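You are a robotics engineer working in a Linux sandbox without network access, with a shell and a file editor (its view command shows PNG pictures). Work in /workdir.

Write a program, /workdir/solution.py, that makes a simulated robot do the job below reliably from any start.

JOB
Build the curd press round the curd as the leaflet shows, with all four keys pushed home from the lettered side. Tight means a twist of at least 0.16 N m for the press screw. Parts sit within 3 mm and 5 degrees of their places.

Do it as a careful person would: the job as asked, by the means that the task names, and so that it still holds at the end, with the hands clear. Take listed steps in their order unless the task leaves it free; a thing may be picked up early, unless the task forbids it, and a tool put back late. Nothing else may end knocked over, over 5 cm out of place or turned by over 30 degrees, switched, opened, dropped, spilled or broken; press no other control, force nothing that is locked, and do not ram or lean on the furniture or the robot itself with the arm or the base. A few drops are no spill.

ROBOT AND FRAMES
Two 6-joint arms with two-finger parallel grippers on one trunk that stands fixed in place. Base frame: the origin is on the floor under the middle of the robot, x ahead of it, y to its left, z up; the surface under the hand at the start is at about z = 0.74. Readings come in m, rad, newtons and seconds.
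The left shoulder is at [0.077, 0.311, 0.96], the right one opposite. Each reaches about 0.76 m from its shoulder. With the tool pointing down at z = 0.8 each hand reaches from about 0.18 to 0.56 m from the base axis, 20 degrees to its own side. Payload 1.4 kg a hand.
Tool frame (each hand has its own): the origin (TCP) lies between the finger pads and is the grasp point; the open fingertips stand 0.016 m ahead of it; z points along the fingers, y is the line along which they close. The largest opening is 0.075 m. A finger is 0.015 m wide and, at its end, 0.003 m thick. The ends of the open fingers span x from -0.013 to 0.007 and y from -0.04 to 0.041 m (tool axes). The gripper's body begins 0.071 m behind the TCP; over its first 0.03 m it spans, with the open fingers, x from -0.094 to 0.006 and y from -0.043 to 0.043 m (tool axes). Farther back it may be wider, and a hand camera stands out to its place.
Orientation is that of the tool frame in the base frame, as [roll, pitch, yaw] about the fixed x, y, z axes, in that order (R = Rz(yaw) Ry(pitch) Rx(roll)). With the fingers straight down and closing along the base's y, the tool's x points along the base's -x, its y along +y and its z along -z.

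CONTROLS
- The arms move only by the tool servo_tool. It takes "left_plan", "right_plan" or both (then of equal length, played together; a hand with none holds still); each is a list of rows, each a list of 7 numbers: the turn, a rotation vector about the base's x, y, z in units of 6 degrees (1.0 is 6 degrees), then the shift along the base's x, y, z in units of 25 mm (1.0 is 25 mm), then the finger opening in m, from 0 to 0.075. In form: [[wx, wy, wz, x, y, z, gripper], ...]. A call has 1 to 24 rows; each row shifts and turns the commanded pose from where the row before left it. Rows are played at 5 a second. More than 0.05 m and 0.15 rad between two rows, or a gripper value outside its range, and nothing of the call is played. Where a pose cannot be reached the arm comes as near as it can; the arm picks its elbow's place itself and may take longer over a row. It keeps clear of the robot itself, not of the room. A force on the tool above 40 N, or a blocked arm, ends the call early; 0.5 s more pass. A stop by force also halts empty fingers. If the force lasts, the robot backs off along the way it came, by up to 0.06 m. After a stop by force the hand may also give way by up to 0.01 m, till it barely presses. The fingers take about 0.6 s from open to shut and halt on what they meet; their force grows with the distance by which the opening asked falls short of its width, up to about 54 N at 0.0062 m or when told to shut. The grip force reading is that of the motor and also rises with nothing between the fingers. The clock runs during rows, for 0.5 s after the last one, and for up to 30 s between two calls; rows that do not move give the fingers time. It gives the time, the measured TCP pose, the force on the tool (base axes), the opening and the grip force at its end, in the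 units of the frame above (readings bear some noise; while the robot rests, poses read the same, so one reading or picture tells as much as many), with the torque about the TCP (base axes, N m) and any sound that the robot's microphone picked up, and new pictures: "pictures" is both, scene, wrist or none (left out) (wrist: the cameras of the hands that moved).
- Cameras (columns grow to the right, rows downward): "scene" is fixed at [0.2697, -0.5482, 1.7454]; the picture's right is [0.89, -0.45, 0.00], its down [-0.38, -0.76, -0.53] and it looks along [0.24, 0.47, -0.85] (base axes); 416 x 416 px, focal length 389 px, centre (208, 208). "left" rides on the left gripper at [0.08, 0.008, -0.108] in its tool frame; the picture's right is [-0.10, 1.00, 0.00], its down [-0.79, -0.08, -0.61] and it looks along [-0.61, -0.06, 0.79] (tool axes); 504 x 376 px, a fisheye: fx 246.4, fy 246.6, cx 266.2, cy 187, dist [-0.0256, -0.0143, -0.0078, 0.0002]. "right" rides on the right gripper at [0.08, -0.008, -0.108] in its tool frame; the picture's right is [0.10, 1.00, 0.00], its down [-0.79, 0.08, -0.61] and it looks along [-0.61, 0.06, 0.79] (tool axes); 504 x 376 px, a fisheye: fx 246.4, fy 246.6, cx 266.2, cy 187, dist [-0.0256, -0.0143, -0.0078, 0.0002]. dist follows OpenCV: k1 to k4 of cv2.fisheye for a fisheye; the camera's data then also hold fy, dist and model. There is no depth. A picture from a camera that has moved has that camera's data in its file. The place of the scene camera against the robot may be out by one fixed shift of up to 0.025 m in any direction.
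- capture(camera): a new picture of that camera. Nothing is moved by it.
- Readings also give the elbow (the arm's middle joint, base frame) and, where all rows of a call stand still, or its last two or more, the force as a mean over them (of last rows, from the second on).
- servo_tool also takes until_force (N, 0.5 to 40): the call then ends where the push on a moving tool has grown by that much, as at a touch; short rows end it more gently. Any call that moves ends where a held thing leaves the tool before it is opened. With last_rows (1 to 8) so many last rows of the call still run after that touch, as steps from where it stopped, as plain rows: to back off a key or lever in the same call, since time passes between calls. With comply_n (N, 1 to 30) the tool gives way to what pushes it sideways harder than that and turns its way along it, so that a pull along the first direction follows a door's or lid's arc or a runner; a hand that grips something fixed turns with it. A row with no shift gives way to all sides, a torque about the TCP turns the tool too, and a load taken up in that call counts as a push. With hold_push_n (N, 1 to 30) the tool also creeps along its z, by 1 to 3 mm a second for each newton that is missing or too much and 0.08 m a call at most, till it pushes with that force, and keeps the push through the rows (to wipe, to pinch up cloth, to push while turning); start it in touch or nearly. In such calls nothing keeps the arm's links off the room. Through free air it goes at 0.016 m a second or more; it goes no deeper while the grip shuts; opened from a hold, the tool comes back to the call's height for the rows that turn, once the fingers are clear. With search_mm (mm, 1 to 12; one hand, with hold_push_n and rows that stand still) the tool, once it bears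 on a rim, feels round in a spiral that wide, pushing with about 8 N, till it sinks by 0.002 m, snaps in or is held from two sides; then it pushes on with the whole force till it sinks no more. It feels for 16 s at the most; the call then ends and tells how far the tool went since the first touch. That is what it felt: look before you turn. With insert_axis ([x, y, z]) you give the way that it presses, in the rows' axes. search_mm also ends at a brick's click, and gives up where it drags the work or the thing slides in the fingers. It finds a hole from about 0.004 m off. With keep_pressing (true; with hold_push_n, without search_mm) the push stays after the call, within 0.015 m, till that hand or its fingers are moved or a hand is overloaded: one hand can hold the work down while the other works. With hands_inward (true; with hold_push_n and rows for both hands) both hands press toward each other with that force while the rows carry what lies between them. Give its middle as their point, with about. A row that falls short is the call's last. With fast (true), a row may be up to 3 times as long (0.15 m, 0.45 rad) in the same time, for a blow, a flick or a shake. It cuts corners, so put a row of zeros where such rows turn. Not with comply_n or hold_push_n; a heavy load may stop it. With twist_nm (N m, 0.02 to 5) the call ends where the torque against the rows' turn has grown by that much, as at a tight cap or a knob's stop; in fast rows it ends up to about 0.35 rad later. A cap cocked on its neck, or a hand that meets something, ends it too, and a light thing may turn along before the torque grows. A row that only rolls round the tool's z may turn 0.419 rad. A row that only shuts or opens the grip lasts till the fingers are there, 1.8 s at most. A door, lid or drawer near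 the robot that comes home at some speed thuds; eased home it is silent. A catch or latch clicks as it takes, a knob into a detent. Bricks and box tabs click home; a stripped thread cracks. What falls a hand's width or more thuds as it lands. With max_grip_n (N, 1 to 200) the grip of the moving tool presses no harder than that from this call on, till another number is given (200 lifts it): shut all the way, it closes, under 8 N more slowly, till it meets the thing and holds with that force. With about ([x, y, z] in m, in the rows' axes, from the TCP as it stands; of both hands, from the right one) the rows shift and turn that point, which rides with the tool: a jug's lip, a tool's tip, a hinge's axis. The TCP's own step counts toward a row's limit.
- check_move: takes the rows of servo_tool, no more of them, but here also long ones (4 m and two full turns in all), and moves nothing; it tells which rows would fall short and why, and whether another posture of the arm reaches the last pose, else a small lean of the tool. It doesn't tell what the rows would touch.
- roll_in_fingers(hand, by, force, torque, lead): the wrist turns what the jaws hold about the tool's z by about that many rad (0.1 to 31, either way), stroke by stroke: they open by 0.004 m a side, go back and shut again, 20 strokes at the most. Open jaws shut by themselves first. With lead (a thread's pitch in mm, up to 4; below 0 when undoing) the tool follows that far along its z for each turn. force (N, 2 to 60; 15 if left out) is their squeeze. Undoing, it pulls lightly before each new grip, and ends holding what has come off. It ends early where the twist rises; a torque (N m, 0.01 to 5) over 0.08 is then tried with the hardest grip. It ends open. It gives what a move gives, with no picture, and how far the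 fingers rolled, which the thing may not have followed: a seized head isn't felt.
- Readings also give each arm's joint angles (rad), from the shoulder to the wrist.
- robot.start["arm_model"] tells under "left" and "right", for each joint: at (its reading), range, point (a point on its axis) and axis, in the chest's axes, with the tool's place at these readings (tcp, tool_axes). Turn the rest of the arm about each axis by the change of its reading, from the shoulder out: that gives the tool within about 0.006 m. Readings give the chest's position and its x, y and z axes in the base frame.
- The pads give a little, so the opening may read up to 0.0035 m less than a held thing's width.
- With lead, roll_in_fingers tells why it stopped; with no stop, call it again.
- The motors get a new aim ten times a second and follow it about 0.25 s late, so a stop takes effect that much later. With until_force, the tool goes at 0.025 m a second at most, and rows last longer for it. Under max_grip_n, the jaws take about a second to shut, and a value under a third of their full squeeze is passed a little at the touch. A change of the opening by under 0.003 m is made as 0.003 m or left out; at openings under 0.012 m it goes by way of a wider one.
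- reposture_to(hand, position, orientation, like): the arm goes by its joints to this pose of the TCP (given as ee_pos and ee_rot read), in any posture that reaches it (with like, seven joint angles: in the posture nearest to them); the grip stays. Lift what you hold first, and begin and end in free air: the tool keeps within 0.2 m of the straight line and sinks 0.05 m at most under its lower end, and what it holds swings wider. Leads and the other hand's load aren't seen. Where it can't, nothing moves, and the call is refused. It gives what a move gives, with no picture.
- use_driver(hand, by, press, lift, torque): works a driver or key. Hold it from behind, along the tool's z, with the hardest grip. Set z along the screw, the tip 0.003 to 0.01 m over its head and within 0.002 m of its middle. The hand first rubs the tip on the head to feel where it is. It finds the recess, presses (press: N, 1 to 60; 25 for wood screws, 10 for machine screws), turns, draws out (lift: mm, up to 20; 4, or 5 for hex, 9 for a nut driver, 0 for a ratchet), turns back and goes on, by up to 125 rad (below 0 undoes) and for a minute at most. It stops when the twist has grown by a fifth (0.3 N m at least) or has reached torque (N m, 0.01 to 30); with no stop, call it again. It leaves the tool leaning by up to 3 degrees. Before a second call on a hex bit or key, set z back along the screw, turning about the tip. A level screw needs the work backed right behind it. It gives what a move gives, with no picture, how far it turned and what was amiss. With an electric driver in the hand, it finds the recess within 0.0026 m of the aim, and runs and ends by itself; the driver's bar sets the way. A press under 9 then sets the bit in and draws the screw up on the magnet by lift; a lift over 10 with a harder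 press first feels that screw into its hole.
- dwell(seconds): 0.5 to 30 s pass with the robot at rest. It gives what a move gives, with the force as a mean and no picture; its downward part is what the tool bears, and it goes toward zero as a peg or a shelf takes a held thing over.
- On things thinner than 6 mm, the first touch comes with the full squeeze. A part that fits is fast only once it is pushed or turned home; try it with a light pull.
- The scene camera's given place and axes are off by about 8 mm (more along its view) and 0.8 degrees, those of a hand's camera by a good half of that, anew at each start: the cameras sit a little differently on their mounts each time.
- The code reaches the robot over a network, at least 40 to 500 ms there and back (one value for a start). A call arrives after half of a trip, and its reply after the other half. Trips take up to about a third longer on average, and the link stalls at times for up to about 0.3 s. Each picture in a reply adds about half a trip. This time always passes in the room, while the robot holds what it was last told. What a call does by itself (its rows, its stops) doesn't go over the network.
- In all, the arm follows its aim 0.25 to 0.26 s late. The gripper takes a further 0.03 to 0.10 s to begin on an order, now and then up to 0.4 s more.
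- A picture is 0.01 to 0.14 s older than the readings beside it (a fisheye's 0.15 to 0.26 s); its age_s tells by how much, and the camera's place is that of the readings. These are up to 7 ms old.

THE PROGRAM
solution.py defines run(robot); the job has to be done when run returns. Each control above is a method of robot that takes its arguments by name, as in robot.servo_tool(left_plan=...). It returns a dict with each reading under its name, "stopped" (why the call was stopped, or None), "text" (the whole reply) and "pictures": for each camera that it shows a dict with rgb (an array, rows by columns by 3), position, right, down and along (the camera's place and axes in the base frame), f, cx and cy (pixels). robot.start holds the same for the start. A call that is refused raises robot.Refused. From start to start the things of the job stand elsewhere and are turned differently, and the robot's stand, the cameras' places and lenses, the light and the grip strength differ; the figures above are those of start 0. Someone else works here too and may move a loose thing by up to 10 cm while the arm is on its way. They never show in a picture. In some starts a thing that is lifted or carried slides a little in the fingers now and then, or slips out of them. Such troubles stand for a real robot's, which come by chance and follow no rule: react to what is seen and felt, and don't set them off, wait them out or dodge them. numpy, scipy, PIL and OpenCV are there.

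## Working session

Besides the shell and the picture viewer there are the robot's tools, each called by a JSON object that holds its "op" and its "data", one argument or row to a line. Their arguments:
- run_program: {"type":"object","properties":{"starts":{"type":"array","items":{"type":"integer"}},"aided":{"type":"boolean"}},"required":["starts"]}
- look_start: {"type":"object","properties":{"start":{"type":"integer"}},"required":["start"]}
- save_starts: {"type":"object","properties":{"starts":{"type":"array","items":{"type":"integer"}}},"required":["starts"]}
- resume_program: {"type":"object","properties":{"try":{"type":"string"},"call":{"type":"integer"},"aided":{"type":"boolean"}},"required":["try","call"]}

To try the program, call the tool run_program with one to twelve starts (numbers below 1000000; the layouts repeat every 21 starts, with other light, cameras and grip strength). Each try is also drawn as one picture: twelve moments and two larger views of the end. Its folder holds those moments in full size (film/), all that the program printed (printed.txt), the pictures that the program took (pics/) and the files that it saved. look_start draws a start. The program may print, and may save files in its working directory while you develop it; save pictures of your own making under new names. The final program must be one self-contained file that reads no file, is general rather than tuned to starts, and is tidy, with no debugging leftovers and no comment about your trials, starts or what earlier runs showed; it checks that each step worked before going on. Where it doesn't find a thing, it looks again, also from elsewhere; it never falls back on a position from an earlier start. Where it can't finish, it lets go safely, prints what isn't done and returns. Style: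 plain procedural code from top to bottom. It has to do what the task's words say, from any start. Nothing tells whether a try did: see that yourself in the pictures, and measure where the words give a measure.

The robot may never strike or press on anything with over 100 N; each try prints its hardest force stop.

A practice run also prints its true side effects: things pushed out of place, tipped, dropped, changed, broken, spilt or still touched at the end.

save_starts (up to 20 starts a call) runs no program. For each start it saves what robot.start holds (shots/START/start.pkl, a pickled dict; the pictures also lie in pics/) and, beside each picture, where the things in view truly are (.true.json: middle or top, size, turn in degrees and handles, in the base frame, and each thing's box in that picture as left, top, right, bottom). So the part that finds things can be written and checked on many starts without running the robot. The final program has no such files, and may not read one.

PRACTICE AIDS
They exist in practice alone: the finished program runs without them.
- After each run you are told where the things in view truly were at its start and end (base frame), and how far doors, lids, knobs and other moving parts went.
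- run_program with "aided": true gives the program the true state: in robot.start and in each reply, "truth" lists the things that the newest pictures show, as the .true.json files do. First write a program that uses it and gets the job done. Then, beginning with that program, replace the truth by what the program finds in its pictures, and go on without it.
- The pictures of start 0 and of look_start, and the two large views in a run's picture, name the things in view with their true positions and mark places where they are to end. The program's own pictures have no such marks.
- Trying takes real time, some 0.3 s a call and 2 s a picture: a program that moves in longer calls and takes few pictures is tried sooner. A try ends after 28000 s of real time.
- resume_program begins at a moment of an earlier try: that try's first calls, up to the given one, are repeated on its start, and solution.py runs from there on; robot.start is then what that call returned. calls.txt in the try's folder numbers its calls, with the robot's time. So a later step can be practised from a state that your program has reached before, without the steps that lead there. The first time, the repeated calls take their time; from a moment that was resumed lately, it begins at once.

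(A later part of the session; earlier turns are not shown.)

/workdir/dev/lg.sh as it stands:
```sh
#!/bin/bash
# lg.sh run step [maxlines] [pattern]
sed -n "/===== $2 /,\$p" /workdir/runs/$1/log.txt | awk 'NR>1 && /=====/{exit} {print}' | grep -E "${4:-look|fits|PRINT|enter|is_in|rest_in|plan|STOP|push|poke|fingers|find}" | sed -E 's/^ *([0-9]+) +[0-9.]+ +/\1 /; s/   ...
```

```bash
cd /workdir && cat src/m_job.py; cat dev/hook.py
```

```text
# ---------------------------------------------------------------- the job

HALF_TURNS, QUARTER_TURNS, EIGHTH_TURNS = (rz(np.arange(n) * 2 * np.pi / n) for n in (2, 4, 8))
KEY_TURNS = [ry(k * np.pi / 2) for k in range(4)]


def begin(robot):
    job.robot, job.covariance, job.nodes, job.things, job.built = robot, np.zeros((0, 0)), [], [], []
    job.arms = [add_arm(name) for name in HANDS]
    job.trays, job.base = [add_thing(name + " tray") for name in HANDS], add_thing("base")
    take_readings(robot.start)
    for arm in job.arms:
        arm.q_seen = arm.q


def survey():
    """Look over the table with both hands and find the base, the trays and the parts."""
    views = {arm: {} for arm in job.arms}
    for first, round_ in zip((True, False, False), ((1, 1), (0, 2), (2, 0))):
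        for arm, k in zip(job.arms, round_):
            travel(arm, lookouts(arm)[k], WIDE)
            picture = job.robot.capture(camera=arm.name)["pictures"][arm.name]
            if first:
                find_camera(arm, picture)
            take_view(arm, picture)
            views[arm][k] = keep_view(arm)
    if not find(job.base, [views[arm][0] for arm in job.arms], ((0.33, -0.2), (0.66, 0.2)), count=3):
        seek(job.base)
    for arm, tray, names in zip(job.arms, job.trays, (("curd", "plate", "follower", "pad"), ("beam", "screw"))):
        middle, over, far = (views[arm][k] for k in range(3))
        get_bearings(over)
        observe(over, job.base)
        if not find_tray(arm, tray, [over, middle, far]):
            raise Trouble(f"the {tray.name} is nowhere to be seen")
        for name in names:
            find(add_thing(name, arm.side), [middle, over, far], side_region(arm, inner=0.03))


def find_lettered_side():
    """Look at a long side of the base, and turn what is known of it so that its -y is the side with the keyholes."""
    base, votes, options = job.base, [], []
    if base.lost:
        seek(base)
    for arm, side in itertools.product(job.arms, BOTH):
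        T = pose_of(base)
        holes = carry(T, np.array([[x, 66.5 * side, -18.7] for x in (-100, -90, 90, 100)]) * MM)
        options.append((*best_view(arm, holes, lambda ways: 2.5 - 2.5 * side * ways @ T[:3, 1]), arm))
    for _, T, arm in sorted(options, key=lambda option: option[0]):
        if T is None:
            break
        travel(arm, T, WIDE)
        if not look(arm, base):
            lose(base, "the base is not where it was")
        votes += keyhole_signs(arm.view, base)
        total = sum(vote * weight for vote, weight in votes)
        if abs(total) > max(2.5, 0.6 * sum(weight for _, weight in votes)):
            base.local = base.local @ frame(R=HALF_TURNS[int(total < 0)])
            return True
    raise Trouble("the keyholes of the base do not show")


def base_seats():
    """Places on the bare table between the trays where both arms reach the press, its lettered side to the right."""
    x, y, yaw = np.array(list(itertools.product(range(400, 461, 10), range(-100, 101, 5), (-25, -20, -15, -10, -5)))).T
    cost = np.abs(x - 420) / 40 + np.abs(y) / 100 + np.abs(yaw + 15) / 20
    poses = frame(np.column_stack([x * MM, y * MM, np.full(len(x), TABLE + 45 * MM)]), rz(yaw * DEG))
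    rim = carry(poses, BASE.points[BASE.points[:, 2] < -39 * MM][::3])
    for solids, wanted in (([(tray.form, tray.local) for tray in job.trays], 12 * MM), (obstacles(job.base, *job.trays), 30 * MM)):
        room = clearance(rim + 5 * MM * Z, 0, solids, floor=0)
        cost += np.where(room > 5 * MM, np.maximum(1 - room / wanted, 0), np.inf)
    return [seat_for(job.base, None, poses[k, :3, 3] / MM, poses[k, :3, :3], cost=cost[k]) for k in np.argsort(cost)[:3] if np.isfinite(cost[k])]


def parts(name):
    """The parts of a kind, the nearest first."""
    return sorted((thing for thing in job.things if thing.name == name), key=lambda thing: np.inf if thing.local is None else pose_of(thing)[0, 3])


def fit_part(thing, on, place, turns, *entry, **more):
    install(thing, [seat_for(thing, on, place, R, *entry, **more) for R in turns])


def build():
    """The steps of the leaflet; of each pair, the far one goes in first."""
    base = job.base
    (plate,), (curd,), (follower,), (pad,), (beam,), (screw,) = map(parts, ("plate", "curd", "follower", "pad", "beam", "screw"))
    side_boards, end_boards, uprights, long_keys, short_keys = map(parts, ("side board", "end board", "upright", "long key", "short key"))
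    persist("the lettered side of the base is not known", find_lettered_side)
    install(base, base_seats())
    fit_part(plate, base, (0, 0, -3), HALF_TURNS, -Z, 3, (3, -2.5, 0), (2.8, 4, 0), [(2.6, 2.6, 0)])
    fit_part(curd, base, (0, 0, 8), HALF_TURNS)
    for board, side, R in zip(side_boards, BOTH, HALF_TURNS):
        fit_part(board, base, (0, 37.4 * side, -12), [R], -Z, 12, (4, 3 * side, 0), (3.5, 4.5, 0), [(0, 3, 0), (3.5, 0, 0)])
    for board, end in zip(end_boards, (1, -1)):
        fit_part(board, base, (50 * end, 0, 0), HALF_TURNS, -Z, 62, (2.5 * end, -2.5, 0), (10, 5, 0), [(3, 0, 0), (0, 2, 0)])
    fit_part(follower, base, (0, 0, 48), HALF_TURNS, -Z, 14, (3, -3, 0), (3.3, 4.9, 0), [(2.8, 2.8, 0)])
    fit_part(pad, follower, (0, 0, 23), QUARTER_TURNS, -Z, 8, (2.5 * np.sign(follower.local[0, 0]), 0, 0), (9, 0, 0), [(2.8, 0, 0)])
    for upright, end in zip(uprights, (1, -1)):
        fit_part(upright, base, (100 * end, 0, -32), HALF_TURNS, -Z, 32, (3 * end, 3, 0), (7, 7, 0), [(3, 3, 0)])
    for key, end in zip(long_keys, (1, -1)):
        fit_part(key, base, (100 * end, -65, -18.7), KEY_TURNS, Y, 88, rest=42)
    fit_part(beam, base, (0, 0, 100.5), HALF_TURNS, -Z, 46)
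    for key, upright in zip(short_keys, uprights):
        flip = HALF_TURNS[int(upright.local[0, 0] < 0)].round()
        fit_part(key, upright, flip @ [0, -20, 159.5], [flip @ R for R in KEY_TURNS], flip @ Y, 31, rest=7)
    fit_part(screw, beam, (0, 0, 3), EIGHTH_TURNS, -Z, 19, (2 * np.sign(beam.local[0, 0]), 0, 0), (8, 0, 0), [(2.5, 0, 0)])
    tighten(screw)


def stand_clear(arm):
    """Put down what the hand still holds, and draw the arm back to its rest."""
    try:
        if arm.held is not None:
            put(arm, plan_move(arm.held, []).seat)
        park(arm)
    except Trouble as trouble:
        print(f"The {arm.name} hand is not clear: {trouble}")


def run(robot):
    begin(robot)
    try:
        survey()
        build()
    except Trouble as trouble:
        print(f"The press is not finished: {trouble}")
    for arm in job.arms:
        stand_clear(arm)


# ================================================================ DEV HOOK
import os, sys, pickle, time, types, glob, traceback, json
np.set_printoptions(precision=2, suppress=True, linewidth=200)
_m = types.ModuleType('solmod'); _m.Node = Node; Node.__module__ = 'solmod'; sys.modules['solmod'] = _m
D = SimpleNamespace(calls=0, t=0.0, log=open('log.txt', 'w', buffering=1), step=0, skip=0, t0=time.time(), start=int(os.getcwd().split('start')[-1]), notes=[])
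D.cfg = json.load(open('/workdir/dev/cfg.json'))
os.makedirs('v', exist_ok=True); TRIES = D.cfg.get('tries', 10)
_STATIC = {**{('kind', n): k for n, k in KINDS.items()}, **{('form', n): k.form for n, k in KINDS.items()}}
def say(*a): print_(f'{D.calls:4d} {D.t:6.1f}', *a, file=D.log)
print_ = print
def print(*a):
    say('PRINT', *a)
    if 'not finished' in str(a[0]): print_(f'[{D.calls}]', *a)
class _P(pickle.Pickler):
    def persistent_id(self, o):
        if o is job.robot or isinstance(o, SimpleNamespace) and hasattr(o, 'slopes'): return ('none', '')
        for k, v in _STATIC.items():
            if o is v: return k
class _U(pickle.Unpickler):
    def persistent_load(self, k): return _STATIC.get(tuple(k))
def checkpoint(tag):
    say('CHECKPOINT', tag)
    with open(f'ck_{D.calls:04d}.pkl', 'wb') as f: _P(f).dump((D.t, D.calls, D.step, vars(job)))
class _R:
    def __init__(s, r): s.r = r; s.start = r.start; s.Refused = r.Refused
    def __getattr__(s, n):
        def f(**k):
            D.calls += 1
            r = getattr(s.r, n)(**k); D.t = r.get('time', D.t); D.last = r
            if r.get('stopped'): say('STOPPED', r['stopped'])
            for line in r.get('text', '').split('\n'):
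                if 'sound' in line or 'heard' in line or 'short' in line or 'note' in line: say('TEXT', line)
            if n == 'capture': D.pic = r['pictures'][k['camera']]
            return r
        return f
_begin, _survey, _install, _parts, _lettered, _follow, _track, _look, _bear, _put, _take, _plan, _find, _setf, _run, _sits, _poke, _isin, _tighten, _roll, _insert = (
    begin, survey, install, parts, find_lettered_side, follow, track, look, bear, put, take, plan_move, find, set_fingers, run, sits, poke, is_in, tighten, roll, insert)
_NAMES = {'base': 'press base', 'plate': 'drain plate', 'curd': 'curd block', 'side board': 'grooved board', 'follower': 'press follower', 'pad': 'thrust pad',
          'upright': 'press upright', 'beam': 'press beam', 'screw': 'press screw'}
D.truth = {}; D.thing = None
def _wanted(step):
    todo = D.cfg.get('steps', {}).get(str(D.start), D.cfg.get('default'))
    if todo is None or step == 1: return True
    if step > max(todo): raise Trouble('dev stop')
    return step in todo
def begin(robot):
    _begin(_R(robot)); job.memo = {}
    if robot.start['time'] > 0:
        best = None
        for f in sorted(glob.glob(f'/workdir/runs/*_start{D.start}/ck_*.pkl')):
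            c = _U(open(f, 'rb')).load()
            if abs(c[0] - robot.start['time']) < 0.06 and np.abs(c[3]['arms'][0].read - job.arms[0].read).max() + np.abs(c[3]['arms'][1].read - job.arms[1].read).max() < 0.004: best = c
        r = job.robot; D.t, D.calls, D.skip, state = best
        vars(job).update(state); job.robot = r; take_readings(robot.start); say('RESUMED')
def survey():
    if not D.skip: _survey()
def parts(name):
    if name not in job.memo: job.memo[name] = _parts(name)
    return job.memo[name]
def find_lettered_side():
    if D.step >= D.skip:
        _lettered(); say('LETTERED yaw', round(yaw_of(job.base.local) / DEG))
    return True
def install(thing, seats):
    D.step += 1
    if D.step < D.skip or not _wanted(D.step): return
    say('=====', D.step, thing.name); checkpoint('install'); t = D.t; D.thing = thing
    try: _install(thing, seats)
    finally: D.notes.append(f'{thing.name[:2]}{D.t - t:.0f}')
def put(arm, seat):
    checkpoint('put'); D.seat = seat; _put(arm, seat)
def poke(key):
    checkpoint('poke'); D.seat = moved_seat(key.seat, key.seat.way * key.seat.rest); _poke(key)
def plan_move(thing, seats):
    P = _plan(thing, seats); T = pose_of(thing) @ P.grasp.tool[0]
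    say('plan', thing.name, P.arm.name, round(P.mark, 2), 'direct' if P.seat in seats else 'staging', 'pt', carry(P.grasp.gripped[0], PAD_POINT * Z) / MM,
        'lean', round(np.arccos(-T[2, 2]) / DEG), 'skew', round(norm(gap(P.grasp.tool[0], P.grasp.gripped[0])[:3]) / DEG), 'seat', (seat_pose(P.seat)[:3, 3] / MM).round())
    return P
def follow(arm, path, pace=1.0):
    try: _follow(arm, path, pace)
    finally:
        e = gap(tool_at(arm, path[-1]), tool_at(arm, arm.q))
        say('move', arm.name[0], 'at', pose_of(arm)[:3, 3].round(3) * 1000, 'len', round(norm(gap(*tool_at(arm, path[[0, -1]]))[3:]) / MM), 'err', (e[3:] / MM).round(1), 'w', round(arm.width / MM, 1))
def set_fingers(arm, opening, **o):
    q = arm.q; _setf(arm, opening, **o); say('fingers', arm.name[0], round(opening / MM, 1), '->', round(arm.width / MM, 1), 'F', D.last[arm.name + '_gripper_force'], 'moved', (gap(tool_at(arm, q), pose_of(arm))[3:] / MM).round(1))
def rel(thing, seat):
    e = gap(seat_pose(seat) @ frame(seat.foot), pose_of(thing) @ frame(seat.foot)); R = pose_of(seat.on)[:3, :3].T
    return f'foot {(R @ e[3:] / MM).round(1)} rot {(R @ e[:3] / DEG).round(1)}'
def bear(arm, point, *stages):
    thing = arm.held; _bear(arm, point, *stages); seat = D.seat
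    toe = pose_of(seat.on)[:3, :3].T @ (carry(pose_of(thing), seat.toe) - carry(seat_pose(seat), seat.toe)) / MM
    say(' ', sys._getframe(1).f_code.co_name, len(stages), rel(thing, seat), f'toe {toe.round(1)}' * bool(point is seat.toe), 'F', (pose_of(seat.on)[:3, :3].T @ (stages[-1][1] * np.ones(3))).round(1))
def sits(thing, seat):
    b = rel(thing, seat); D.ag = []; r = _sits(thing, seat); say('fits', r, b, np.round(D.ag, 2), '->', rel(thing, seat)); return r
_agree = agreement
def agreement(thing, T):
    r = _agree(thing, T); D.ag.append(r); return r
def is_in(thing, seat):
    r = _isin(thing, seat); say('is_in', r, rel(thing, seat)); return r
def track(view, thing):
    T = inv(pose_of(view.camera)) @ pose_of(thing); f = sighting(view, thing); r = _track(view, thing)
    view.pose = pose_of(view.camera); e = gap(view.pose @ T @ frame(middle_of(thing.form)), pose_of(thing) @ frame(middle_of(thing.form)))
    if thing is D.thing or thing is job.base or (f.length > 60 and (not r or norm(e[3:]) > 1.5 * MM)):
        D.seen.append(f'{thing.name[:6]}{"" if r else "!"} {f.score:.2f}/{f.length:.0f}/{f.strain:.0f} d{norm(e[3:]) / MM:.1f},{norm(e[:3]) / DEG:.1f}')
    return r
def draw(view, name):
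    view.pose = pose_of(view.camera); im = cv2.resize(view.rgb, None, fx=2, fy=2, interpolation=cv2.INTER_CUBIC)
    for t in known_things():
        p, _, _ = outline(view, t.form, pose_of(t), in_the_way(t, view))
        for u, v in ((pixels(view, carry(inv(view.pose) @ pose_of(t), p)) + .5) * 2).astype(int):
            im[v, u] = (255, 0, 255) if t.parent in job.arms else (0, 255, 255)
    cv2.imwrite(f'v/{D.calls:04d}{name}.jpg', im[:620, :, ::-1], [cv2.IMWRITE_JPEG_QUALITY, 92, cv2.IMWRITE_JPEG_SAMPLING_FACTOR, cv2.IMWRITE_JPEG_SAMPLING_FACTOR_444])
def _truth_line(thing):
    L = D.last.get('truth') or []
    for t in L:
        if t['name'] == 'press base': D.tbase = t
    if thing is None or not is_known(thing) or not hasattr(D, 'tbase') or not is_known(job.base): return ''
    B = pose_of(job.base); mid = carry(pose_of(thing), middle_of(thing.form))
    ts = [t for t in L if t['name'] == _NAMES.get(thing.name, thing.name)]
    if not ts: return 'T?'
    t = min(ts, key=lambda t: norm(np.array(t['centre']) - mid))
    if thing is job.base or norm(mid - B[:3, 3]) > 0.22: return f'T d{((np.array(t["centre"]) - mid) / MM).round()} tilt {t["tilt"]} yaw {t["yaw"]}'
    true = (B[:3, :3].T @ (np.array(t['centre']) - D.tbase['centre'])) / MM - [0, 0, 22.5]
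    return f'T {true.round(1)} est {(carry(inv(B), mid) / MM).round(1)} tilt {t["tilt"]} yaw {t["yaw"] - D.tbase["yaw"]}'
def look(arm, *things):
    D.seen = []
    if D.cfg.get('states'):
        with open(f'v/{D.calls + 1:04d}.pkl', 'wb') as f: _P(f).dump((D.t, D.calls, D.step, vars(job)))
    r = _look(arm, *things); say('look', arm.name[0], ' | '.join(D.seen), _truth_line(D.thing) if 'truth' in D.last else ''); draw(arm.view, arm.name[0])
    if arm.held is not None: say('   in hand', (arm.held.local[:3, 3] / MM).round(1), (turn_of(arm.held.local[:3, :3] @ D.__dict__.get('R0', np.eye(3)).T) / DEG).round(1))
    return r
def take(arm, thing, grasp):
    D.R0 = inv(grasp.gripped[0])[:3, :3]; _take(arm, thing, grasp)
def find(thing, views, region, least=0.37, count=6):
    r = _find(thing, views, region, least, count); say('find', thing.name, r, round(thing.mark, 2), r and (carry(pose_of(thing), middle_of(thing.form)) / MM).round()); return r
def run(robot):
    try: _run(robot)
    except Exception:
        say(traceback.format_exc()); print_(traceback.format_exc()[-600:])
    print_(' '.join(D.notes), f'calls {D.calls} t {D.t:.0f} real {time.time() - D.t0:.0f}')
def tighten(screw):
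    D.step += 1; _wanted(D.step); say('=====', D.step, 'tighten'); checkpoint('tighten'); D.thing = screw; return _tighten(screw)
def roll(arm, screw, R, end, opening, **o):
    a = roll_of(arm, R); r = _roll(arm, screw, R, end, opening, **o)
    say('roll', round(a / DEG), round(end / DEG), round(roll_of(arm, R) / DEG, 1), r, 'w', round(arm.width / MM, 1), 'twist', round(twist_on(arm), 3), 'ft', D.last[arm.name + '_ft_torque'], 'lag', ((arm.command - arm.q) * 1000).round())
    return r
```

```bash
cd /workdir && dev/lg.sh 017_start4 17 40 "plan|look|PRINT|is_in|fits|STOP|enter|push"; echo; dev/lg.sh 017_start4 18 80 "roll|look|STOP|TEXT|PRINT"
```

```text
528 plan screw right -1.6 direct pt [0. 0. 55.] lean 35 skew 0 seat [422. -1. 888.]
530 look r screw 0.66/354/3 d1.7,0.9 T d[-1. 3. 2.] tilt 90 yaw -65.0
532 look r screw 0.65/434/8 d1.9,0.2 T d[-2. 3. 4.] tilt 90 yaw -65.0
539 look r screw 0.72/359/3 d0.7,1.5 T d[-0. 4. 5.] tilt 90 yaw -65.0
539 plan screw right -0.12 direct pt [-0.29 1.79 54.] lean 35 skew 0 seat [422. -1. 888.]
544 look r base! 0.00/0/0 d0.0,0.0 | screw 0.49/359/5 d5.1,1.8 T [-6.3 -1.1 176.5] est [-8.6 -0.6 175.8] tilt 6 yaw 85.0
545 look l base 0.91/139/1 d0.7,0.2 | screw 0.52/114/4 d1.6,1.6 T [-6.3 -1.1 176.5] est [-7.2 -0.5 175.4] tilt 6 yaw 85.0
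547 look r base! 0.00/0/0 d0.0,0.0 | uprigh! 0.45/216/2 d0.0,0.0 | short ! 0.34/62/2 d0.0,0.0 | screw 0.57/360/2 d0.5,0.8 T [-1.2 -0.7 159.5] est [-2.3 0.2 158.9] tilt 5 yaw 87.0
548 look l base 0.92/71/1 d0.3,0.1 | screw 0.50/112/2 d0.4,0.9 T [-1.2 -0.7 159.5] est [-1.9 0.2 158.9] tilt 5 yaw 87.0
549 enter 1 foot [-2.5 -0.7 16.9] rot [-0.5 7.9 -0.5] toe [-2.6 -0.8 16.] F [0. 0. 0.]
550 enter 2 foot [2.8 0.5 8.7] rot [0.3 7.1 0.4] toe [2.7 0.5 7.9] F [1.1 -0. -1.]
551 enter 2 foot [3.2 2.4 -0.6] rot [0.6 -0.5 0.1] F [0. -0. -1.5]
553 look r base! 0.00/0/0 d0.0,0.0 | short ! 0.17/266/2 d0.0,0.0 | screw 0.54/284/2 d2.0,2.1 T [0.3 -2.3 136.5] est [-4.3 -1.4 136.] tilt 1 yaw 94.0
554 look l base 0.94/65/1 d0.3,0.1 | screw 0.57/73/7 d3.7,1.2 T [0.3 -2.3 136.5] est [-0.6 -1.1 135.4] tilt 1 yaw 94.0
554 is_in True foot [-0. 0.5 0.] rot [-0.1 1.7 1.7]
557 look r base! 0.91/10/1 d0.0,0.0 | screw 0.66/306/3 d1.1,0.4 T [0.1 -1.3 135.5] est [-0. 0.2 135.1] tilt 0 yaw 94.0
558 look l base 0.94/61/1 d0.2,0.0 | screw 0.60/148/1 d0.2,0.2 T [0.1 -1.3 135.5] est [0.1 0.2 135.1] tilt 0 yaw 94.0
558 is_in True foot [-0.5 -0.1 -0.3] rot [0.3 1.3 1.9]
558 fits True foot [-0.5 -0.1 -0.3] rot [0.3 1.3 1.9] [] -> foot [-0.5 -0.1 -0.3] rot [0.3 1.3 1.9]

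563 look l base 0.86/282/1 d0.4,0.2 | screw 0.63/271/10 d0.8,0.6 | screw 0.64/271/4 d0.2,0.3 T [0.1 -1.3 135.5] est [0.8 0.1 135.] tilt 0 yaw 94.0
564 look r base 0.86/578/0 d0.2,0.1 | screw 0.68/234/2 d0.2,0.3 | screw 0.69/234/1 d0.1,0.2 T [0.1 -1.3 135.5] est [0.7 0.1 135.2] tilt 0 yaw 94.0
567 roll -7 195 194.7 True w 16.6 twist 0.003 ft [-0.02, 0.05, 0.04] lag [5. -17. 19. -18. 5. -6.]
568 roll 195 180 179.9 True w 16.6 twist -0.013 ft [0.04, 0.04, -0.04] lag [-6. 8. 3. -6. -10. 4.]
570 roll 180 0 0.2 True w 74.6 twist -0.056 ft [0.03, 0.03, 0.04] lag [7. -8. 5. -6. 5. 10.]
571 look l base 0.96/291/1 d0.4,0.0 | screw 0.69/313/0 d0.2,1.8 | screw 0.69/314/0 d0.1,0.0 T [-0.2 -0.4 134.5] est [0.7 -0. 133.4] tilt 0 yaw -96.0
572 look r base 0.86/581/1 d0.4,0.1 | screw 0.67/184/2 d0.7,0.1 | screw 0.67/184/1 d0.1,0.1 T [-0.2 -0.4 134.5] est [0.5 -0.1 134.1] tilt 0 yaw -96.0
573 STOPPED stopped in row 18 (left hand): the held thing left the tool; the commanded pose is now the measured one
574 roll 0 195 194.7 True w 17.0 twist 0.045 ft [-0.05, 0.11, 0.07] lag [4. -12. 6. -6. 2. -8.]
575 roll 195 180 180.0 True w 16.6 twist -0.031 ft [0.08, 0.07, -0.07] lag [-6. 11. -5. -1. -11. 6.]
577 roll 180 0 0.2 True w 74.9 twist -0.044 ft [0.03, 0.04, -0.04] lag [5. -13. 9. -7. -0. 8.]
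578 look l base 0.95/290/2 d0.5,0.1 | screw 0.69/316/0 d0.4,1.4 | screw 0.69/316/0 d0.1,0.0 T [-0.2 -0.4 133.5] est [0.5 -0.1 132.6] tilt 0 yaw 85.0
579 look r base 0.86/582/3 d0.1,0.0 | screw 0.63/183/2 d0.5,0.1 | screw 0.64/183/1 d0.1,0.1 T [-0.2 -0.4 133.5] est [0.3 -0.2 133.2] tilt 0 yaw 85.0
580 STOPPED stopped in row 17 (left hand): the held thing left the tool; the commanded pose is now the measured one
581 roll 0 195 193.9 True w 16.0 twist 0.056 ft [0.12, 0.9, 0.05] lag [11. -10. 14. -26. 34. -14.]
582 roll 194 179 178.9 True w 15.4 twist -0.089 ft [0.19, 0.49, -0.04] lag [-2. 8. 5. -26. 4. 7.]
584 roll 179 0 -0.1 True w 74.9 twist 0.011 ft [0.02, 0.02, -0.04] lag [5. -5. -0. 1. -1. 2.]
585 look l base 0.93/319/2 d0.2,0.0 | screw 0.69/314/0 d0.1,1.3 | screw 0.69/313/0 d0.1,0.1 T [1. -1.1 133.5] est [0.4 -0.1 131.] tilt 0 yaw -94.0
586 look r base 0.85/582/2 d0.1,0.0 | screw 0.66/179/5 d0.7,0.1 | screw 0.66/179/2 d0.2,0.1 T [1. -1.1 133.5] est [0.5 -0.1 132.] tilt 0 yaw -94.0
587 STOPPED stopped in row 6 (left hand): the held thing left the tool; the commanded pose is now the measured one
588 roll 0 195 195.1 True w 16.0 twist -0.162 ft [0.09, 0.82, 0.1] lag [13. -9. 12. -26. 41. 9.]
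589 roll 195 180 181.1 True w 15.4 twist -0.302 ft [0.12, 0.43, -0.05] lag [4. 9. 5. -22. 22. 30.]
591 roll 181 0 1.1 True w 74.9 twist -0.192 ft [0.01, 0.05, 0.05] lag [3. -10. -1. 10. -6. 20.]
592 look l base 0.94/306/1 d0.1,0.0 | screw 0.66/317/0 d0.2,1.8 | screw 0.66/317/0 d0.1,0.0 T [-0.2 -0.4 132.5] est [0.4 -0.2 130.3] tilt 0 yaw 84.0
593 look r base 0.86/584/2 d0.1,0.0 | screw 0.66/181/3 d0.8,0.1 | screw 0.67/180/1 d0.2,0.1 T [-0.2 -0.4 132.5] est [0.3 -0.2 131.3] tilt 0 yaw 84.0
594 STOPPED stopped in row 16 (left hand): the held thing left the tool; the commanded pose is now the measured one
595 roll 1 195 193.3 True w 15.7 twist 0.17 ft [-0.03, 0.82, 0.04] lag [5. -28. 42. -47. 29. -29.]
596 roll 193 178 177.4 True w 15.0 twist 0.008 ft [0.15, 0.5, -0.05] lag [-3. -13. 43. -54. 7. -8.]
598 roll 177 0 -0.6 True w 74.9 twist 0.153 ft [-0.02, 0.04, -0.02] lag [-4. 11. -31. 31. -5. -17.]
599 look l base 0.91/327/1 d0.3,0.0 | screw 0.66/312/0 d0.3,0.6 | screw 0.66/312/0 d0.1,0.0 T [1. -1.1 131.5] est [0.3 -0.3 129.6] tilt 0 yaw -92.0
600 look r base 0.86/585/2 d0.5,0.1 | screw 0.67/189/4 d0.8,0.2 | screw 0.69/189/2 d0.2,0.2 T [1. -1.1 131.5] est [0.3 -0.3 130.5] tilt 0 yaw -92.0
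602 roll -1 195 193.9 True w 16.6 twist 0.141 ft [0.01, 0.1, 0.07] lag [2. -33. 48. -39. -0. -24.]
603 roll 194 179 178.6 True w 16.3 twist 0.023 ft [0.0, -0.01, -0.01] lag [-8. -14. 42. -34. -10. -5.]
605 roll 179 0 -0.5 True w 74.6 twist 0.126 ft [-0.11, -0.04, -0.11] lag [-3. 6. -25. 25. -2. -14.]
606 look l base 0.90/325/2 d0.2,0.1 | screw 0.69/311/0 d0.1,1.8 | screw 0.70/311/0 d0.0,0.0 T [-0.2 -0.4 130.5] est [0.3 -0.3 128.4] tilt 0 yaw 86.0
607 look r base 0.86/582/1 d0.0,0.0 | screw 0.62/177/3 d0.7,0.1 | screw 0.63/176/1 d0.2,0.1 T [-0.2 -0.4 130.5] est [0.2 -0.3 129.3] tilt 0 yaw 86.0
608 STOPPED stopped in row 19 (left hand): the held thing left the tool; the commanded pose is now the measured one
609 roll 0 195 194.7 True w 16.6 twist 0.032 ft [0.03, 0.16, 0.07] lag [6. -9. 8. -7. 6. -7.]
610 roll 195 180 180.0 True w 16.3 twist -0.085 ft [-0.09, -0.06, -0.12] lag [-2. 13. -3. -4. -8. 12.]
612 roll 180 0 0.0 True w 74.9 twist 0.032 ft [0.02, 0.04, -0.01] lag [1. -16. 19. -14. -7. 1.]
613 look l base 0.90/324/3 d1.0,0.1 | screw 0.67/312/0 d0.3,2.0 | screw 0.67/312/0 d0.0,0.0 T [-0.2 -0.4 129.5] est [0.3 -0.3 127.5] tilt 0 yaw -95.0
614 look r base 0.87/582/0 d0.2,0.0 | screw 0.69/172/3 d0.8,0.1 | screw 0.70/172/1 d0.2,0.1 T [-0.2 -0.4 129.5] est [0.1 -0.3 128.4] tilt 0 yaw -95.0
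615 STOPPED stopped in row 19 (left hand): the held thing left the tool; the commanded pose is now the measured one
616 roll 0 195 194.5 True w 17.0 twist 0.039 ft [0.04, 0.08, 0.07] lag [5. -21. 24. -23. 7. -11.]
617 roll 194 179 179.6 True w 16.6 twist -0.07 ft [0.02, -0.17, -0.08] lag [-4. -3. 18. -21. -4. 7.]
619 roll 180 0 -0.1 True w 74.9 twist 0.019 ft [0.03, 0.04, 0.0] lag [3. -7. 3. 1. -4. 0.]
620 look l base 0.91/327/1 d0.2,0.0 | screw 0.65/312/0 d0.1,2.1 | screw 0.65/312/0 d0.0,0.0 T [-0.2 -0.4 128.5] est [0.1 -0.2 126.4] tilt 0 yaw 85.0
621 look r base 0.86/585/1 d0.2,0.0 | screw 0.68/172/4 d0.9,0.1 | screw 0.69/172/1 d0.2,0.1 T [-0.2 -0.4 128.5] est [-0. -0.3 127.4] tilt 0 yaw 85.0
622 STOPPED stopped in row 19 (left hand): the held thing left the tool; the commanded pose is now the measured one
623 roll 0 195 194.7 True w 16.6 twist 0.029 ft [0.04, 0.12, 0.03] lag [5. -8. 4. -8. 4. -7.]
624 roll 195 180 180.5 True w 16.3 twist -0.113 ft [0.06, 0.09, -0.08] lag [-6. 13. -6. -1. -9. 15.]
626 roll 180 0 0.2 True w 74.9 twist -0.008 ft [0.06, 0.05, 0.0] lag [2. -7. 5. -7. 1. 5.]
627 look l base 0.90/330/2 d0.2,0.0 | screw 0.61/310/1 d0.3,1.9 | screw 0.62/310/0 d0.1,0.1 T [-0.2 -0.4 127.5] est [0.1 -0.1 125.5] tilt 0 yaw -96.0
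628 look r base 0.86/579/1 d0.0,0.0 | screw 0.71/168/2 d0.6,0.1 | screw 0.72/168/1 d0.1,0.1 T [-0.2 -0.4 127.5] est [-0. -0.1 126.2] tilt 0 yaw -96.0
630 roll 0 195 194.7 True w 16.6 twist -0.011 ft [0.05, 0.06, 0.04] lag [8. -10. 8. -12. 7. -3.]
631 roll 195 180 180.2 True w 16.6 twist -0.076 ft [-0.02, 0.0, -0.09] lag [-4. 15. -9. 2. -4. 11.]
633 roll 180 0 0.1 True w 74.9 twist -0.036 ft [0.01, 0.04, -0.06] lag [5. -10. 3. -0. 0. 6.]
634 look l base 0.93/307/1 d0.2,0.0 | screw 0.66/312/2 d0.4,2.8 | screw 0.66/312/1 d0.3,0.3 T [-0.2 -0.4 126.5] est [0.1 0.2 123.9] tilt 0 yaw 84.0
635 look r base 0.87/579/1 d0.0,0.0 | screw 0.68/168/6 d1.0,0.3 | screw 0.69/168/2 d0.2,0.2 T [-0.2 -0.4 126.5] est [-0.1 0.1 125.] tilt 0 yaw 84.0
636 roll 0 20 19.7 True w 17.3 twist 0.081 ft [-0.11, 0.1, 0.08] lag [-2. 2. -2. -0. 8. -11.]
637 roll 20 40 39.3 True w 17.3 twist 0.043 ft [0.03, 0.27, 0.01] lag [7. 1. 4. -11. 12. -6.]
638 roll 39 59 58.8 True w 17.0 twist 0.086 ft [0.02, 0.05, 0.03] lag [3. 9. -8. -3. -3. -11.]
639 roll 59 79 78.8 True w 16.3 twist 0.03 ft [0.05, 0.01, 0.02] lag [3. -0. 9. -17. -4. -3.]
640 STOPPED stopped in row 4 (left hand): the held thing left the tool; the commanded pose is now the measured one
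641 roll 79 99 98.7 True w 16.0 twist 0.015 ft [0.02, -0.09, 0.03] lag [-4. -17. 19. -22. -7. -1.]
642 roll 99 119 118.5 True w 15.7 twist 0.024 ft [-0.02, -0.02, 0.02] lag [4. -13. 14. -17. 3. -6.]
643 roll 119 139 138.1 True w 16.0 twist 0.085 ft [-0.04, 0.0, 0.1] lag [3. -10. 6. -8. -1. -12.]
644 roll 138 158 157.7 True w 16.0 twist 0.073 ft [-0.01, 0.09, 0.08] lag [2. -10. 7. -9. -2. -11.]
645 roll 158 178 177.6 True w 16.6 twist 0.03 ft [0.0, 0.12, 0.03] lag [3. -2. -8. 3. 3. -5.]
646 roll 178 195 194.4 True w 16.6 twist 0.074 ft [0.02, 0.15, 0.06] lag [4. -12. 11. -11. 4. -12.]
647 roll 194 179 180.1 True w 16.6 twist -0.075 ft [0.12, 0.05, -0.08] lag [-7. 14. -9. 2. -10. 11.]
649 roll 180 0 0.3 True w 74.9 twist -0.054 ft [0.03, 0.02, -0.02] lag [5. -14. 12. -8. 3. 10.]
650 look l base 0.93/311/1 d0.3,0.0 | screw 0.67/311/2 d0.3,1.9 | screw 0.67/310/1 d0.2,0.2 T [-0.2 -0.4 125.5] est [0.1 0.3 122.8] tilt 0 yaw -95.0
651 look r base 0.86/579/1 d0.0,0.0 | screw 0.64/163/6 d1.0,0.3 | screw 0.65/163/2 d0.3,0.2 T [-0.2 -0.4 125.5] est [-0.1 0.3 124.] tilt 0 yaw -95.0
652 roll 0 20 19.4 True w 17.3 twist 0.141 ft [-0.08, 0.14, 0.07] lag [-0. 3. -4. -2. 15. -17.]
653 roll 19 39 38.8 True w 17.3 twist 0.063 ft [-0.04, 0.12, 0.05] lag [6. -1. 3. -10. 14. -8.]
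654 roll 39 59 58.4 True w 17.0 twist 0.084 ft [0.15, 0.16, 0.02] lag [5. -2. 11. -21. 3. -9.]
655 STOPPED stopped in row 4 (left hand): the held thing left the tool; the commanded pose is now the measured one
656 STOPPED stopped in row 2 (left hand): the torque grew by the amount asked; the commanded pose is now the measured one
656 roll 58 78 78.3 False w 14.1 twist -0.002 ft [0.55, 0.2, -0.01] lag [-2. 0. 0. 0. 0. 0.]
```

```bash
cd /workdir && for s in 0 1 3 4 5 6 7 11; do echo "== $s"; grep -E "PRINT|Traceback|Error" runs/017_start$s/log.txt | sed -E 's/^ *([0-9]+) +[0-9.]+ +/\1 /' | cut -c1-120; done
```

```text
== 0
107 PRINT Trying again: the plate did not go in
175 PRINT Trying again: the plate did not go in
237 PRINT Trying again: the plate did not go in
305 PRINT Trying again: the plate did not go in
367 PRINT Trying again: the plate did not go in
367 PRINT The press is not finished: the plate could not be put in its place
== 1
118 PRINT Trying again: the curd did not go in
176 PRINT Trying again: the curd did not go in
234 PRINT Trying again: the curd did not go in
292 PRINT Trying again: the curd did not go in
350 PRINT Trying again: the curd did not go in
350 PRINT The press is not finished: the curd could not be put in its place
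== 3
85 PRINT Trying again: the curd has not stayed in its place
233 PRINT Trying again: the follower is not where it was
319 PRINT Trying again: the upright slipped out of the fingers
568 PRINT Trying again: no hand can take the screw to its place
568 PRINT Trying again: no hand can take the screw to its place
568 PRINT Trying again: no hand can take the screw to its place
568 PRINT Trying again: no hand can take the screw to its place
568 PRINT Trying again: no hand can take the screw to its place
568 PRINT The press is not finished: the screw could not be put in its place
== 4
64 PRINT Trying again: the curd is not where it was
411 PRINT Trying again: the long key has not gone home
== 5
173 PRINT Trying again: the end board has not stayed in its place
273 PRINT Trying again: no hand can take the upright to its place
273 PRINT Trying again: no hand can take the upright to its place
273 PRINT Trying again: no hand can take the upright to its place
273 PRINT Trying again: no hand can take the upright to its place
273 PRINT Trying again: no hand can take the upright to its place
273 PRINT The press is not finished: the upright could not be put in its place
== 6
194 PRINT Trying again: the end board lies otherwise than was thought
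205 PRINT Trying again: the left arm is held up
208 PRINT Trying again: the end board is not where it was
244 PRINT Trying again: the follower is not where it was
251 PRINT Trying again: the follower is not where it was
359 PRINT Trying again: the pad did not go in
363 PRINT Trying again: no hand can take the pad to its place
363 PRINT Trying again: no hand can take the pad to its place
363 PRINT Trying again: no hand can take the pad to its place
363 PRINT Trying again: no hand can take the pad to its place
363 PRINT The press is not finished: the pad could not be put in its place
363 PRINT The left hand is not clear: no hand can take the pad to its place
== 7
113 PRINT Trying again: the curd has not stayed in its place
228 PRINT Trying again: the end board has not stayed in its place
293 PRINT Trying again: the follower slipped out of the fingers
655 PRINT Trying again: the screw is not where it was
657 PRINT Trying again: no hand can take the screw to its place
657 PRINT Trying again: no hand can take the screw to its place
657 PRINT Trying again: no hand can take the screw to its place
657 PRINT Trying again: no hand can take the screw to its place
657 PRINT The press is not finished: the screw could not be put in its place
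== 11
67 PRINT Trying again: the curd slipped out of the fingers
228 PRINT Trying again: the end board has not stayed in its place
362 PRINT Trying again: the pad did not go in
366 PRINT Trying again: no hand can take the pad to its place
366 PRINT Trying again: no hand can take the pad to its place
366 PRINT Trying again: no hand can take the pad to its place
366 PRINT Trying again: no hand can take the pad to its place
366 PRINT The press is not finished: the pad could not be put in its place
366 PRINT The left hand is not clear: no hand can take the pad to its place
```

```bash
cd /workdir && tail -n 16 runs/017_start4/log.txt | cut -c1-220; ls runs/017_start4 | grep -v "^ck_"; tail -n 14 runs/017_start4/calls.txt | cut -c1-260; ls runs/017_start4/film
```

```text
 649 1405.1 roll 180 0 0.3 True w 74.9 twist -0.054 ft [0.03, 0.02, -0.02] lag [  5. -14.  12.  -8.   3.  10.]
 650 1405.1 look l base 0.93/311/1 d0.3,0.0 | screw 0.67/311/2 d0.3,1.9 | screw 0.67/310/1 d0.2,0.2 T [ -0.2  -0.4 125.5] est [  0.1   0.3 122.8] tilt 0 yaw -95.0
 651 1405.1 look r base 0.86/579/1 d0.0,0.0 | screw 0.64/163/6 d1.0,0.3 | screw 0.65/163/2 d0.3,0.2 T [ -0.2  -0.4 125.5] est [ -0.1   0.3 124. ] tilt 0 yaw -95.0
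 652 1411.7 roll 0 20 19.4 True w 17.3 twist 0.141 ft [-0.08, 0.14, 0.07] lag [ -0.   3.  -4.  -2.  15. -17.]
 653 1413.2 roll 19 39 38.8 True w 17.3 twist 0.063 ft [-0.04, 0.12, 0.05] lag [  6.  -1.   3. -10.  14.  -8.]
 654 1414.7 roll 39 59 58.4 True w 17.0 twist 0.084 ft [0.15, 0.16, 0.02] lag [  5.  -2.  11. -21.   3.  -9.]
 655 1416.4 STOPPED stopped in row 4 (left hand): the held thing left the tool; the commanded pose is now the measured one
 656 1417.6 STOPPED stopped in row 2 (left hand): the torque grew by the amount asked; the commanded pose is now the measured one
 656 1417.6 roll 58 78 78.3 False w 14.1 twist -0.002 ft [0.55, 0.2, -0.01] lag [-2.  0.  0.  0.  0.  0.]
 657 1418.9 roll 78 63 64.6 True w 14.4 twist -0.103 ft [0.98, -0.16, -0.07] lag [ -6.   2.   2. -23. -53.  24.]
 658 1420.6 roll 65 65 64.1 True w 40.6 twist 0.019 ft [0.1, -0.08, -0.02] lag [ 2.  6. -1. -2.  0.  1.]
 659 1420.6 look l base 0.93/336/1 d0.6,0.1 | screw 0.51/299/1 d0.2,3.7 | screw 0.52/299/0 d0.1,0.1 T [ -0.2  -0.3 124.5] est [ -0.1   0.  123.3] tilt 0 yaw -160.0
 660 1420.6 look r base 0.86/590/1 d0.0,0.0 | screw 0.61/183/5 d0.5,0.5 | screw 0.62/182/2 d0.1,0.2 T [ -0.2  -0.3 124.5] est [ -0.4   0.2 123.8] tilt 0 yaw -160.0
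 661 1425.8 move l at [424.   2. 975.] len 30 err [1.2 0.2 0.5] w 40.6
 662 1429.7 move l at [ 289.  448. 1000.] len 469 err [-1.1 -2.   0.4] w 40.6
 663 1432.9 move r at [ 290. -450. 1004.] len 362 err [ 0.5 -0.   3.5] w 74.9
calls.txt
film
film.png
log.txt
pics
printed.txt
solution.py
v
650 1405.3 s capture
651 1407.2 s capture
652 1411.7 s servo_tool
653 1413.2 s servo_tool
654 1414.7 s servo_tool
655 1416.4 s servo_tool
656 1417.6 s servo_tool
657 1418.9 s servo_tool
658 1420.6 s servo_tool
659 1420.8 s capture
660 1422.2 s capture
661 1425.8 s servo_tool
662 1429.7 s servo_tool
663 1432.9 s servo_tool
00_0s.png
01_66s.png
02_108s.png
03_163s.png
04_232s.png
05_325s.png
06_510s.png
07_717s.png
08_936s.png
09_1096s.png
10_1287s.png
11_1433s.png
```

View /workdir/runs/017_start4/film.png

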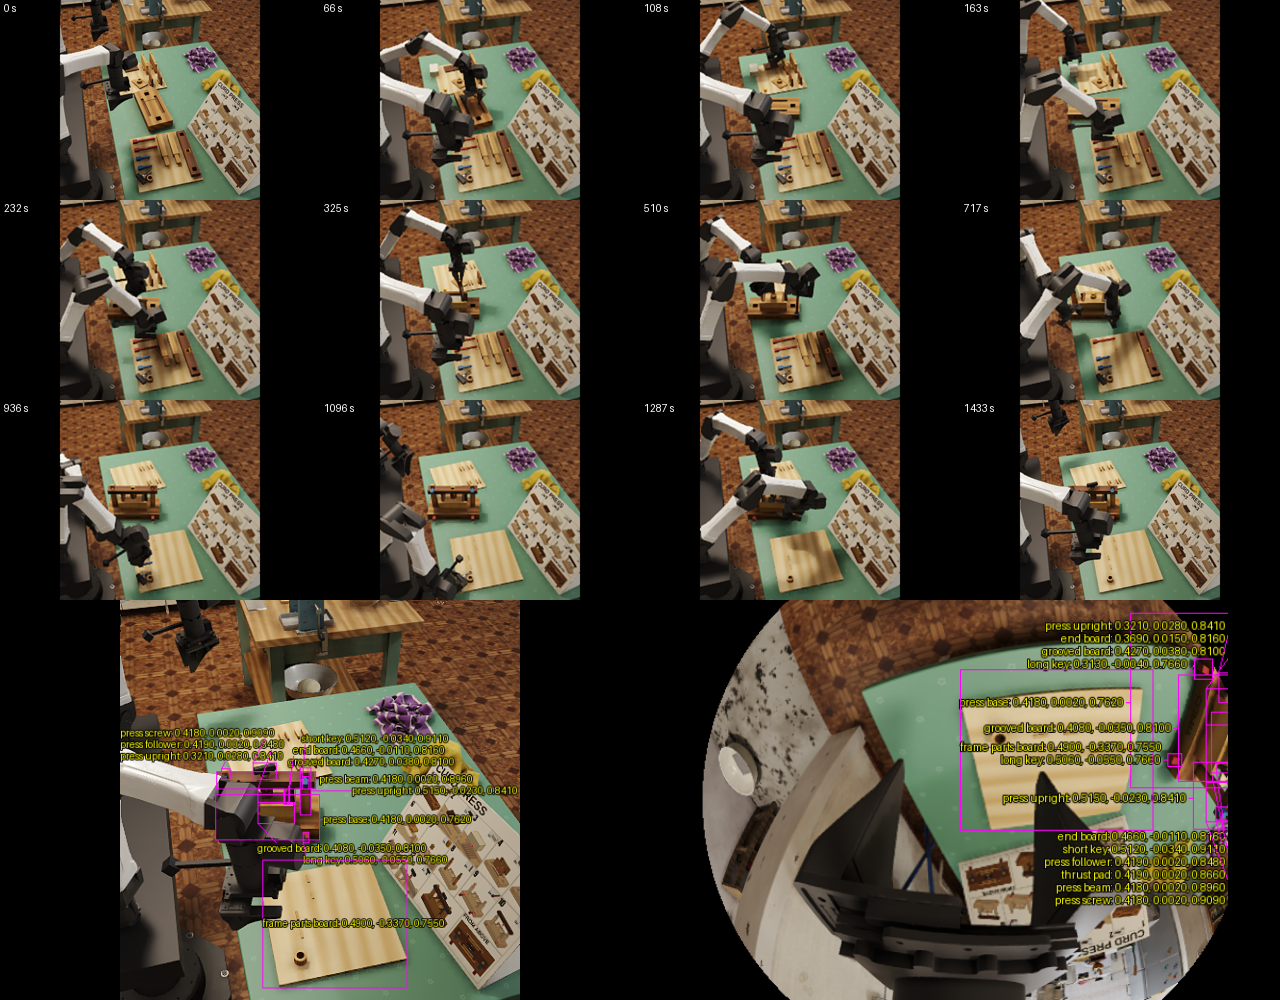

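```bash
cd /workdir && dev/lg.sh 017_start0 2 62 "look|fits|PRINT|enter|is_in|rest_in|plan|STOP|push|fingers|find|in hand"
```

```text
33 plan plate left -0.36 direct pt [0. 0. 10.5] lean 6 skew 0 seat [422. -2. 782.]
35 look l plate 0.74/708/1 d0.4,0.3 T d[15. -3. -1.] tilt 0 yaw -87.0
37 look l plate 0.66/792/1 d0.3,0.2 T d[15. -3. -1.] tilt 0 yaw -87.0
40 fingers l 0.0 -> 56.4 F 54.2 moved [0.2 -0.2 0.]
42 look l plate 0.76/856/0 d0.5,0.3 T d[14. -3. 0.] tilt 0 yaw -87.0
42 in hand [0.1 -0. 19.2] [-0.1 -0.4 0.1]
42 plan plate left -0.18 direct pt [-0.78 0.03 9.12] lean 6 skew 0 seat [422. -2. 782.]
46 look l base 0.86/1111/2 d0.7,0.2 | plate 0.72/856/1 d0.1,0.3 T [2.2 -0.8 29.5] est [3.5 -0.4 27.8] tilt 5 yaw 180.0
46 in hand [0.1 -0. 19.1] [-0.3 -0.6 0.1]
47 look r base 0.85/1089/3 d1.2,0.2 | plate 0.63/261/4 d1.2,0.1 T [2.2 -0.8 29.5] est [3. -0.2 28.4] tilt 5 yaw 180.0
49 look l base 0.82/1271/1 d0.3,0.1 | plate 0.72/854/1 d0.3,0.3 T [2.7 -2.6 17.5] est [3.6 -2.2 17.1] tilt 6 yaw 180.0
49 in hand [0.4 0. 18.6] [-0.3 -0.3 0.1]
50 look r base 0.82/1077/2 d0.2,0.1 | plate 0.63/271/1 d0.3,0.2 T [2.7 -2.6 17.5] est [3.5 -2.1 17.1] tilt 6 yaw 180.0
51 enter 1 foot [3.5 -2.5 5.1] rot [-4.1 -2.8 0.] toe [3.6 -2.7 0.9] F [0. 0. 0.]
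52 enter 2 foot [-0.2 -1.4 4.3] rot [-4.1 -2.6 -0.4] toe [0.1 -1.3 0.2] F [-1.2 1.2 -1.]
53 enter 2 foot [0.2 -2. 2.9] rot [-0.6 0.1 -0.] F [-0. 0. -1.5]
54 push 1 foot [0.8 -2.6 2.7] rot [-0.6 0.3 -0.1] F [0. 0. 0.]
55 push 7 foot [0.2 -1.5 3.4] rot [-0.3 -0.2 -0.4] F [-0. 0. -1.5]
56 rest_in 2 foot [-0.1 -0.4 3.5] rot [-0.1 0.4 -0.3] F [0. 0. -1.]
57 look l base 0.86/1101/1 d0.7,0.1 | plate 0.73/855/1 d0.4,0.3 T [-0.7 -1.4 6.5] est [-0.5 -1.1 6.] tilt 0 yaw 180.0
57 in hand [0.7 0. 18.2] [-0.3 -0.1 0.1]
58 look r base 0.84/957/1 d0.4,0.1 | plate 0.59/198/1 d0.5,0.2 T [-0.7 -1.4 6.5] est [-0.3 -1.1 5.7] tilt 0 yaw 180.0
58 is_in False foot [-0.3 -1.1 3.2] rot [-0.1 0.5 -0.4]
61 look l base 0.85/1250/0 d0.2,0.1 | plate 0.72/855/0 d0.0,0.2 T [2.4 -1.6 13.5] est [2.9 -1.1 12.6] tilt 5 yaw 180.0
61 in hand [0.6 0. 18.3] [-0.4 -0.1 0.1]
62 look r base 0.81/1088/1 d0.2,0.0 | plate 0.57/267/1 d0.3,0.2 T [2.4 -1.6 13.5] est [2.8 -1.1 12.7] tilt 5 yaw 180.0
63 enter 1 foot [4.2 -2.6 5.6] rot [-4.1 -2.9 -0.3] toe [4.4 -2.5 1.3] F [0. 0. 0.]
64 enter 2 foot [-0.8 0.1 5.5] rot [-4. -2.9 -0.2] toe [-0.6 0.1 1.3] F [-1.2 1.2 -1.]
65 enter 2 foot [0.4 1.2 3.8] rot [0. 0.2 0.3] F [-0. 0. -1.5]
66 push 1 foot [3.3 -2. 4.6] rot [-0.3 -0.6 0.1] F [0. 0. 0.]
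67 push 7 foot [1.3 -0.5 3.4] rot [0.1 -0.5 -0.3] F [-0. 0. -1.5]
68 rest_in 2 foot [0.4 0.3 3.9] rot [-0.1 0.1 -0.1] F [0. 0. -1.]
69 look l base 0.87/1216/0 d0.2,0.0 | plate 0.70/802/0 d0.1,0.2 T [-0. -0.2 6.5] est [0.5 0.3 6.2] tilt 0 yaw 180.0
69 in hand [0.6 -0. 18.3] [-0.4 -0.1 0.1]
70 look r base 0.80/1074/1 d0.2,0.0 | plate 0.58/216/0 d0.1,0.1 T [-0. -0.2 6.5] est [0.5 0.3 6.2] tilt 0 yaw 180.0
70 is_in False foot [0.5 0.3 3.7] rot [-0.1 0.2 -0.1]
73 look l base 0.87/1248/1 d0.7,0.1 | plate 0.73/856/0 d0.1,0.1 T [1.2 -0.9 13.5] est [2.2 -0.9 12.7] tilt 5 yaw 180.0
73 in hand [0.6 -0. 18.4] [-0.4 -0.2 0.1]
74 look r base 0.82/1092/1 d0.3,0.0 | plate 0.56/274/1 d0.3,0.1 T [1.2 -0.9 13.5] est [2.3 -0.8 12.7] tilt 5 yaw 180.0
75 enter 1 foot [3.4 -1. 6.6] rot [-4.3 -2.8 0.] toe [3.5 -1.2 2.3] F [0. 0. 0.]
76 enter 2 foot [-0.3 0.1 5.7] rot [-4.1 -2.8 -0.] toe [-0.2 -0. 1.5] F [-1.2 1.2 -1.]
77 enter 2 foot [0.7 -0.3 3.7] rot [-0.2 -0. 0.] F [-0. 0. -1.5]
78 push 1 foot [2.3 -1. 3.5] rot [-0.5 -0.6 0.1] F [0. 0. 0.]
79 push 7 foot [1.2 -0.4 3.6] rot [-0.2 -0.6 -0.] F [-0. 0. -1.5]
80 rest_in 2 foot [0.2 0.2 5.5] rot [-0.1 0. -0.1] F [0. 0. -1.]
81 look l base 0.87/1185/1 d0.9,0.1 | plate 0.68/857/0 d0.1,0.2 T [-0.3 0.8 7.5] est [-0.1 0.7 7.4] tilt 0 yaw 180.0
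81 in hand [0.6 -0.1 18.3] [-0.4 -0.3 0.]
82 look r base 0.82/1057/0 d0.2,0.0 | plate 0.58/272/0 d0.2,0.1 T [-0.3 0.8 7.5] est [-0.1 0.7 7.5] tilt 0 yaw 180.0
82 is_in False foot [-0.1 0.7 5.] rot [-0. -0. 0.1]
85 look l base 0.85/1380/0 d0.2,0.0 | plate 0.72/858/0 d0.1,0.2 T [1. -4.1 15.5] est [1.6 -3.7 14.9] tilt 5 yaw 180.0
85 in hand [0.6 -0.1 18.3] [-0.4 -0.1 0.1]
86 look r base 0.82/1086/1 d0.1,0.0 | plate 0.58/271/2 d0.2,0.3 T [1. -4.1 15.5] est [1.6 -3.7 14.9] tilt 5 yaw 180.0
87 enter 1 foot [1.6 -3.2 7.] rot [-4.1 -2.7 -0.] toe [1.7 -3.3 2.9] F [0. 0. 0.]
88 enter 2 foot [-1.6 -0.6 5.4] rot [-3.8 -2.8 -0.2] toe [-1.4 -0.6 1.4] F [-1.2 1.2 -1.]
89 enter 2 foot [-0. -0.3 2.9] rot [0.2 -0.2 0.3] F [-0. 0. -1.5]
90 push 1 foot [1.2 -3.3 4.4] rot [-0.3 -0.4 0.] F [0. 0. 0.]
91 push 7 foot [-0.7 -2.4 3.1] rot [-0.2 -0.1 -0.1] F [-0. 0. -1.5]
92 rest_in 2 foot [-1.2 -1.2 4.] rot [-0.1 0.1 -0.1] F [0. 0. -1.]
93 look l base 0.86/1123/0 d0.2,0.0 | plate 0.76/855/0 d0.2,0.4 T [-1.7 -1.6 6.5] est [-1.2 -1.2 6.6] tilt 0 yaw 180.0
93 in hand [0.7 -0.1 18.2] [-0.4 0. 0.2]
94 look r base 0.84/979/1 d0.2,0.0 | plate 0.58/224/1 d0.4,0.1 T [-1.7 -1.6 6.5] est [-1. -1.2 6.4] tilt 0 yaw 180.0
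94 is_in False foot [-1. -1.2 3.9] rot [-0.2 0.4 -0.2]
```

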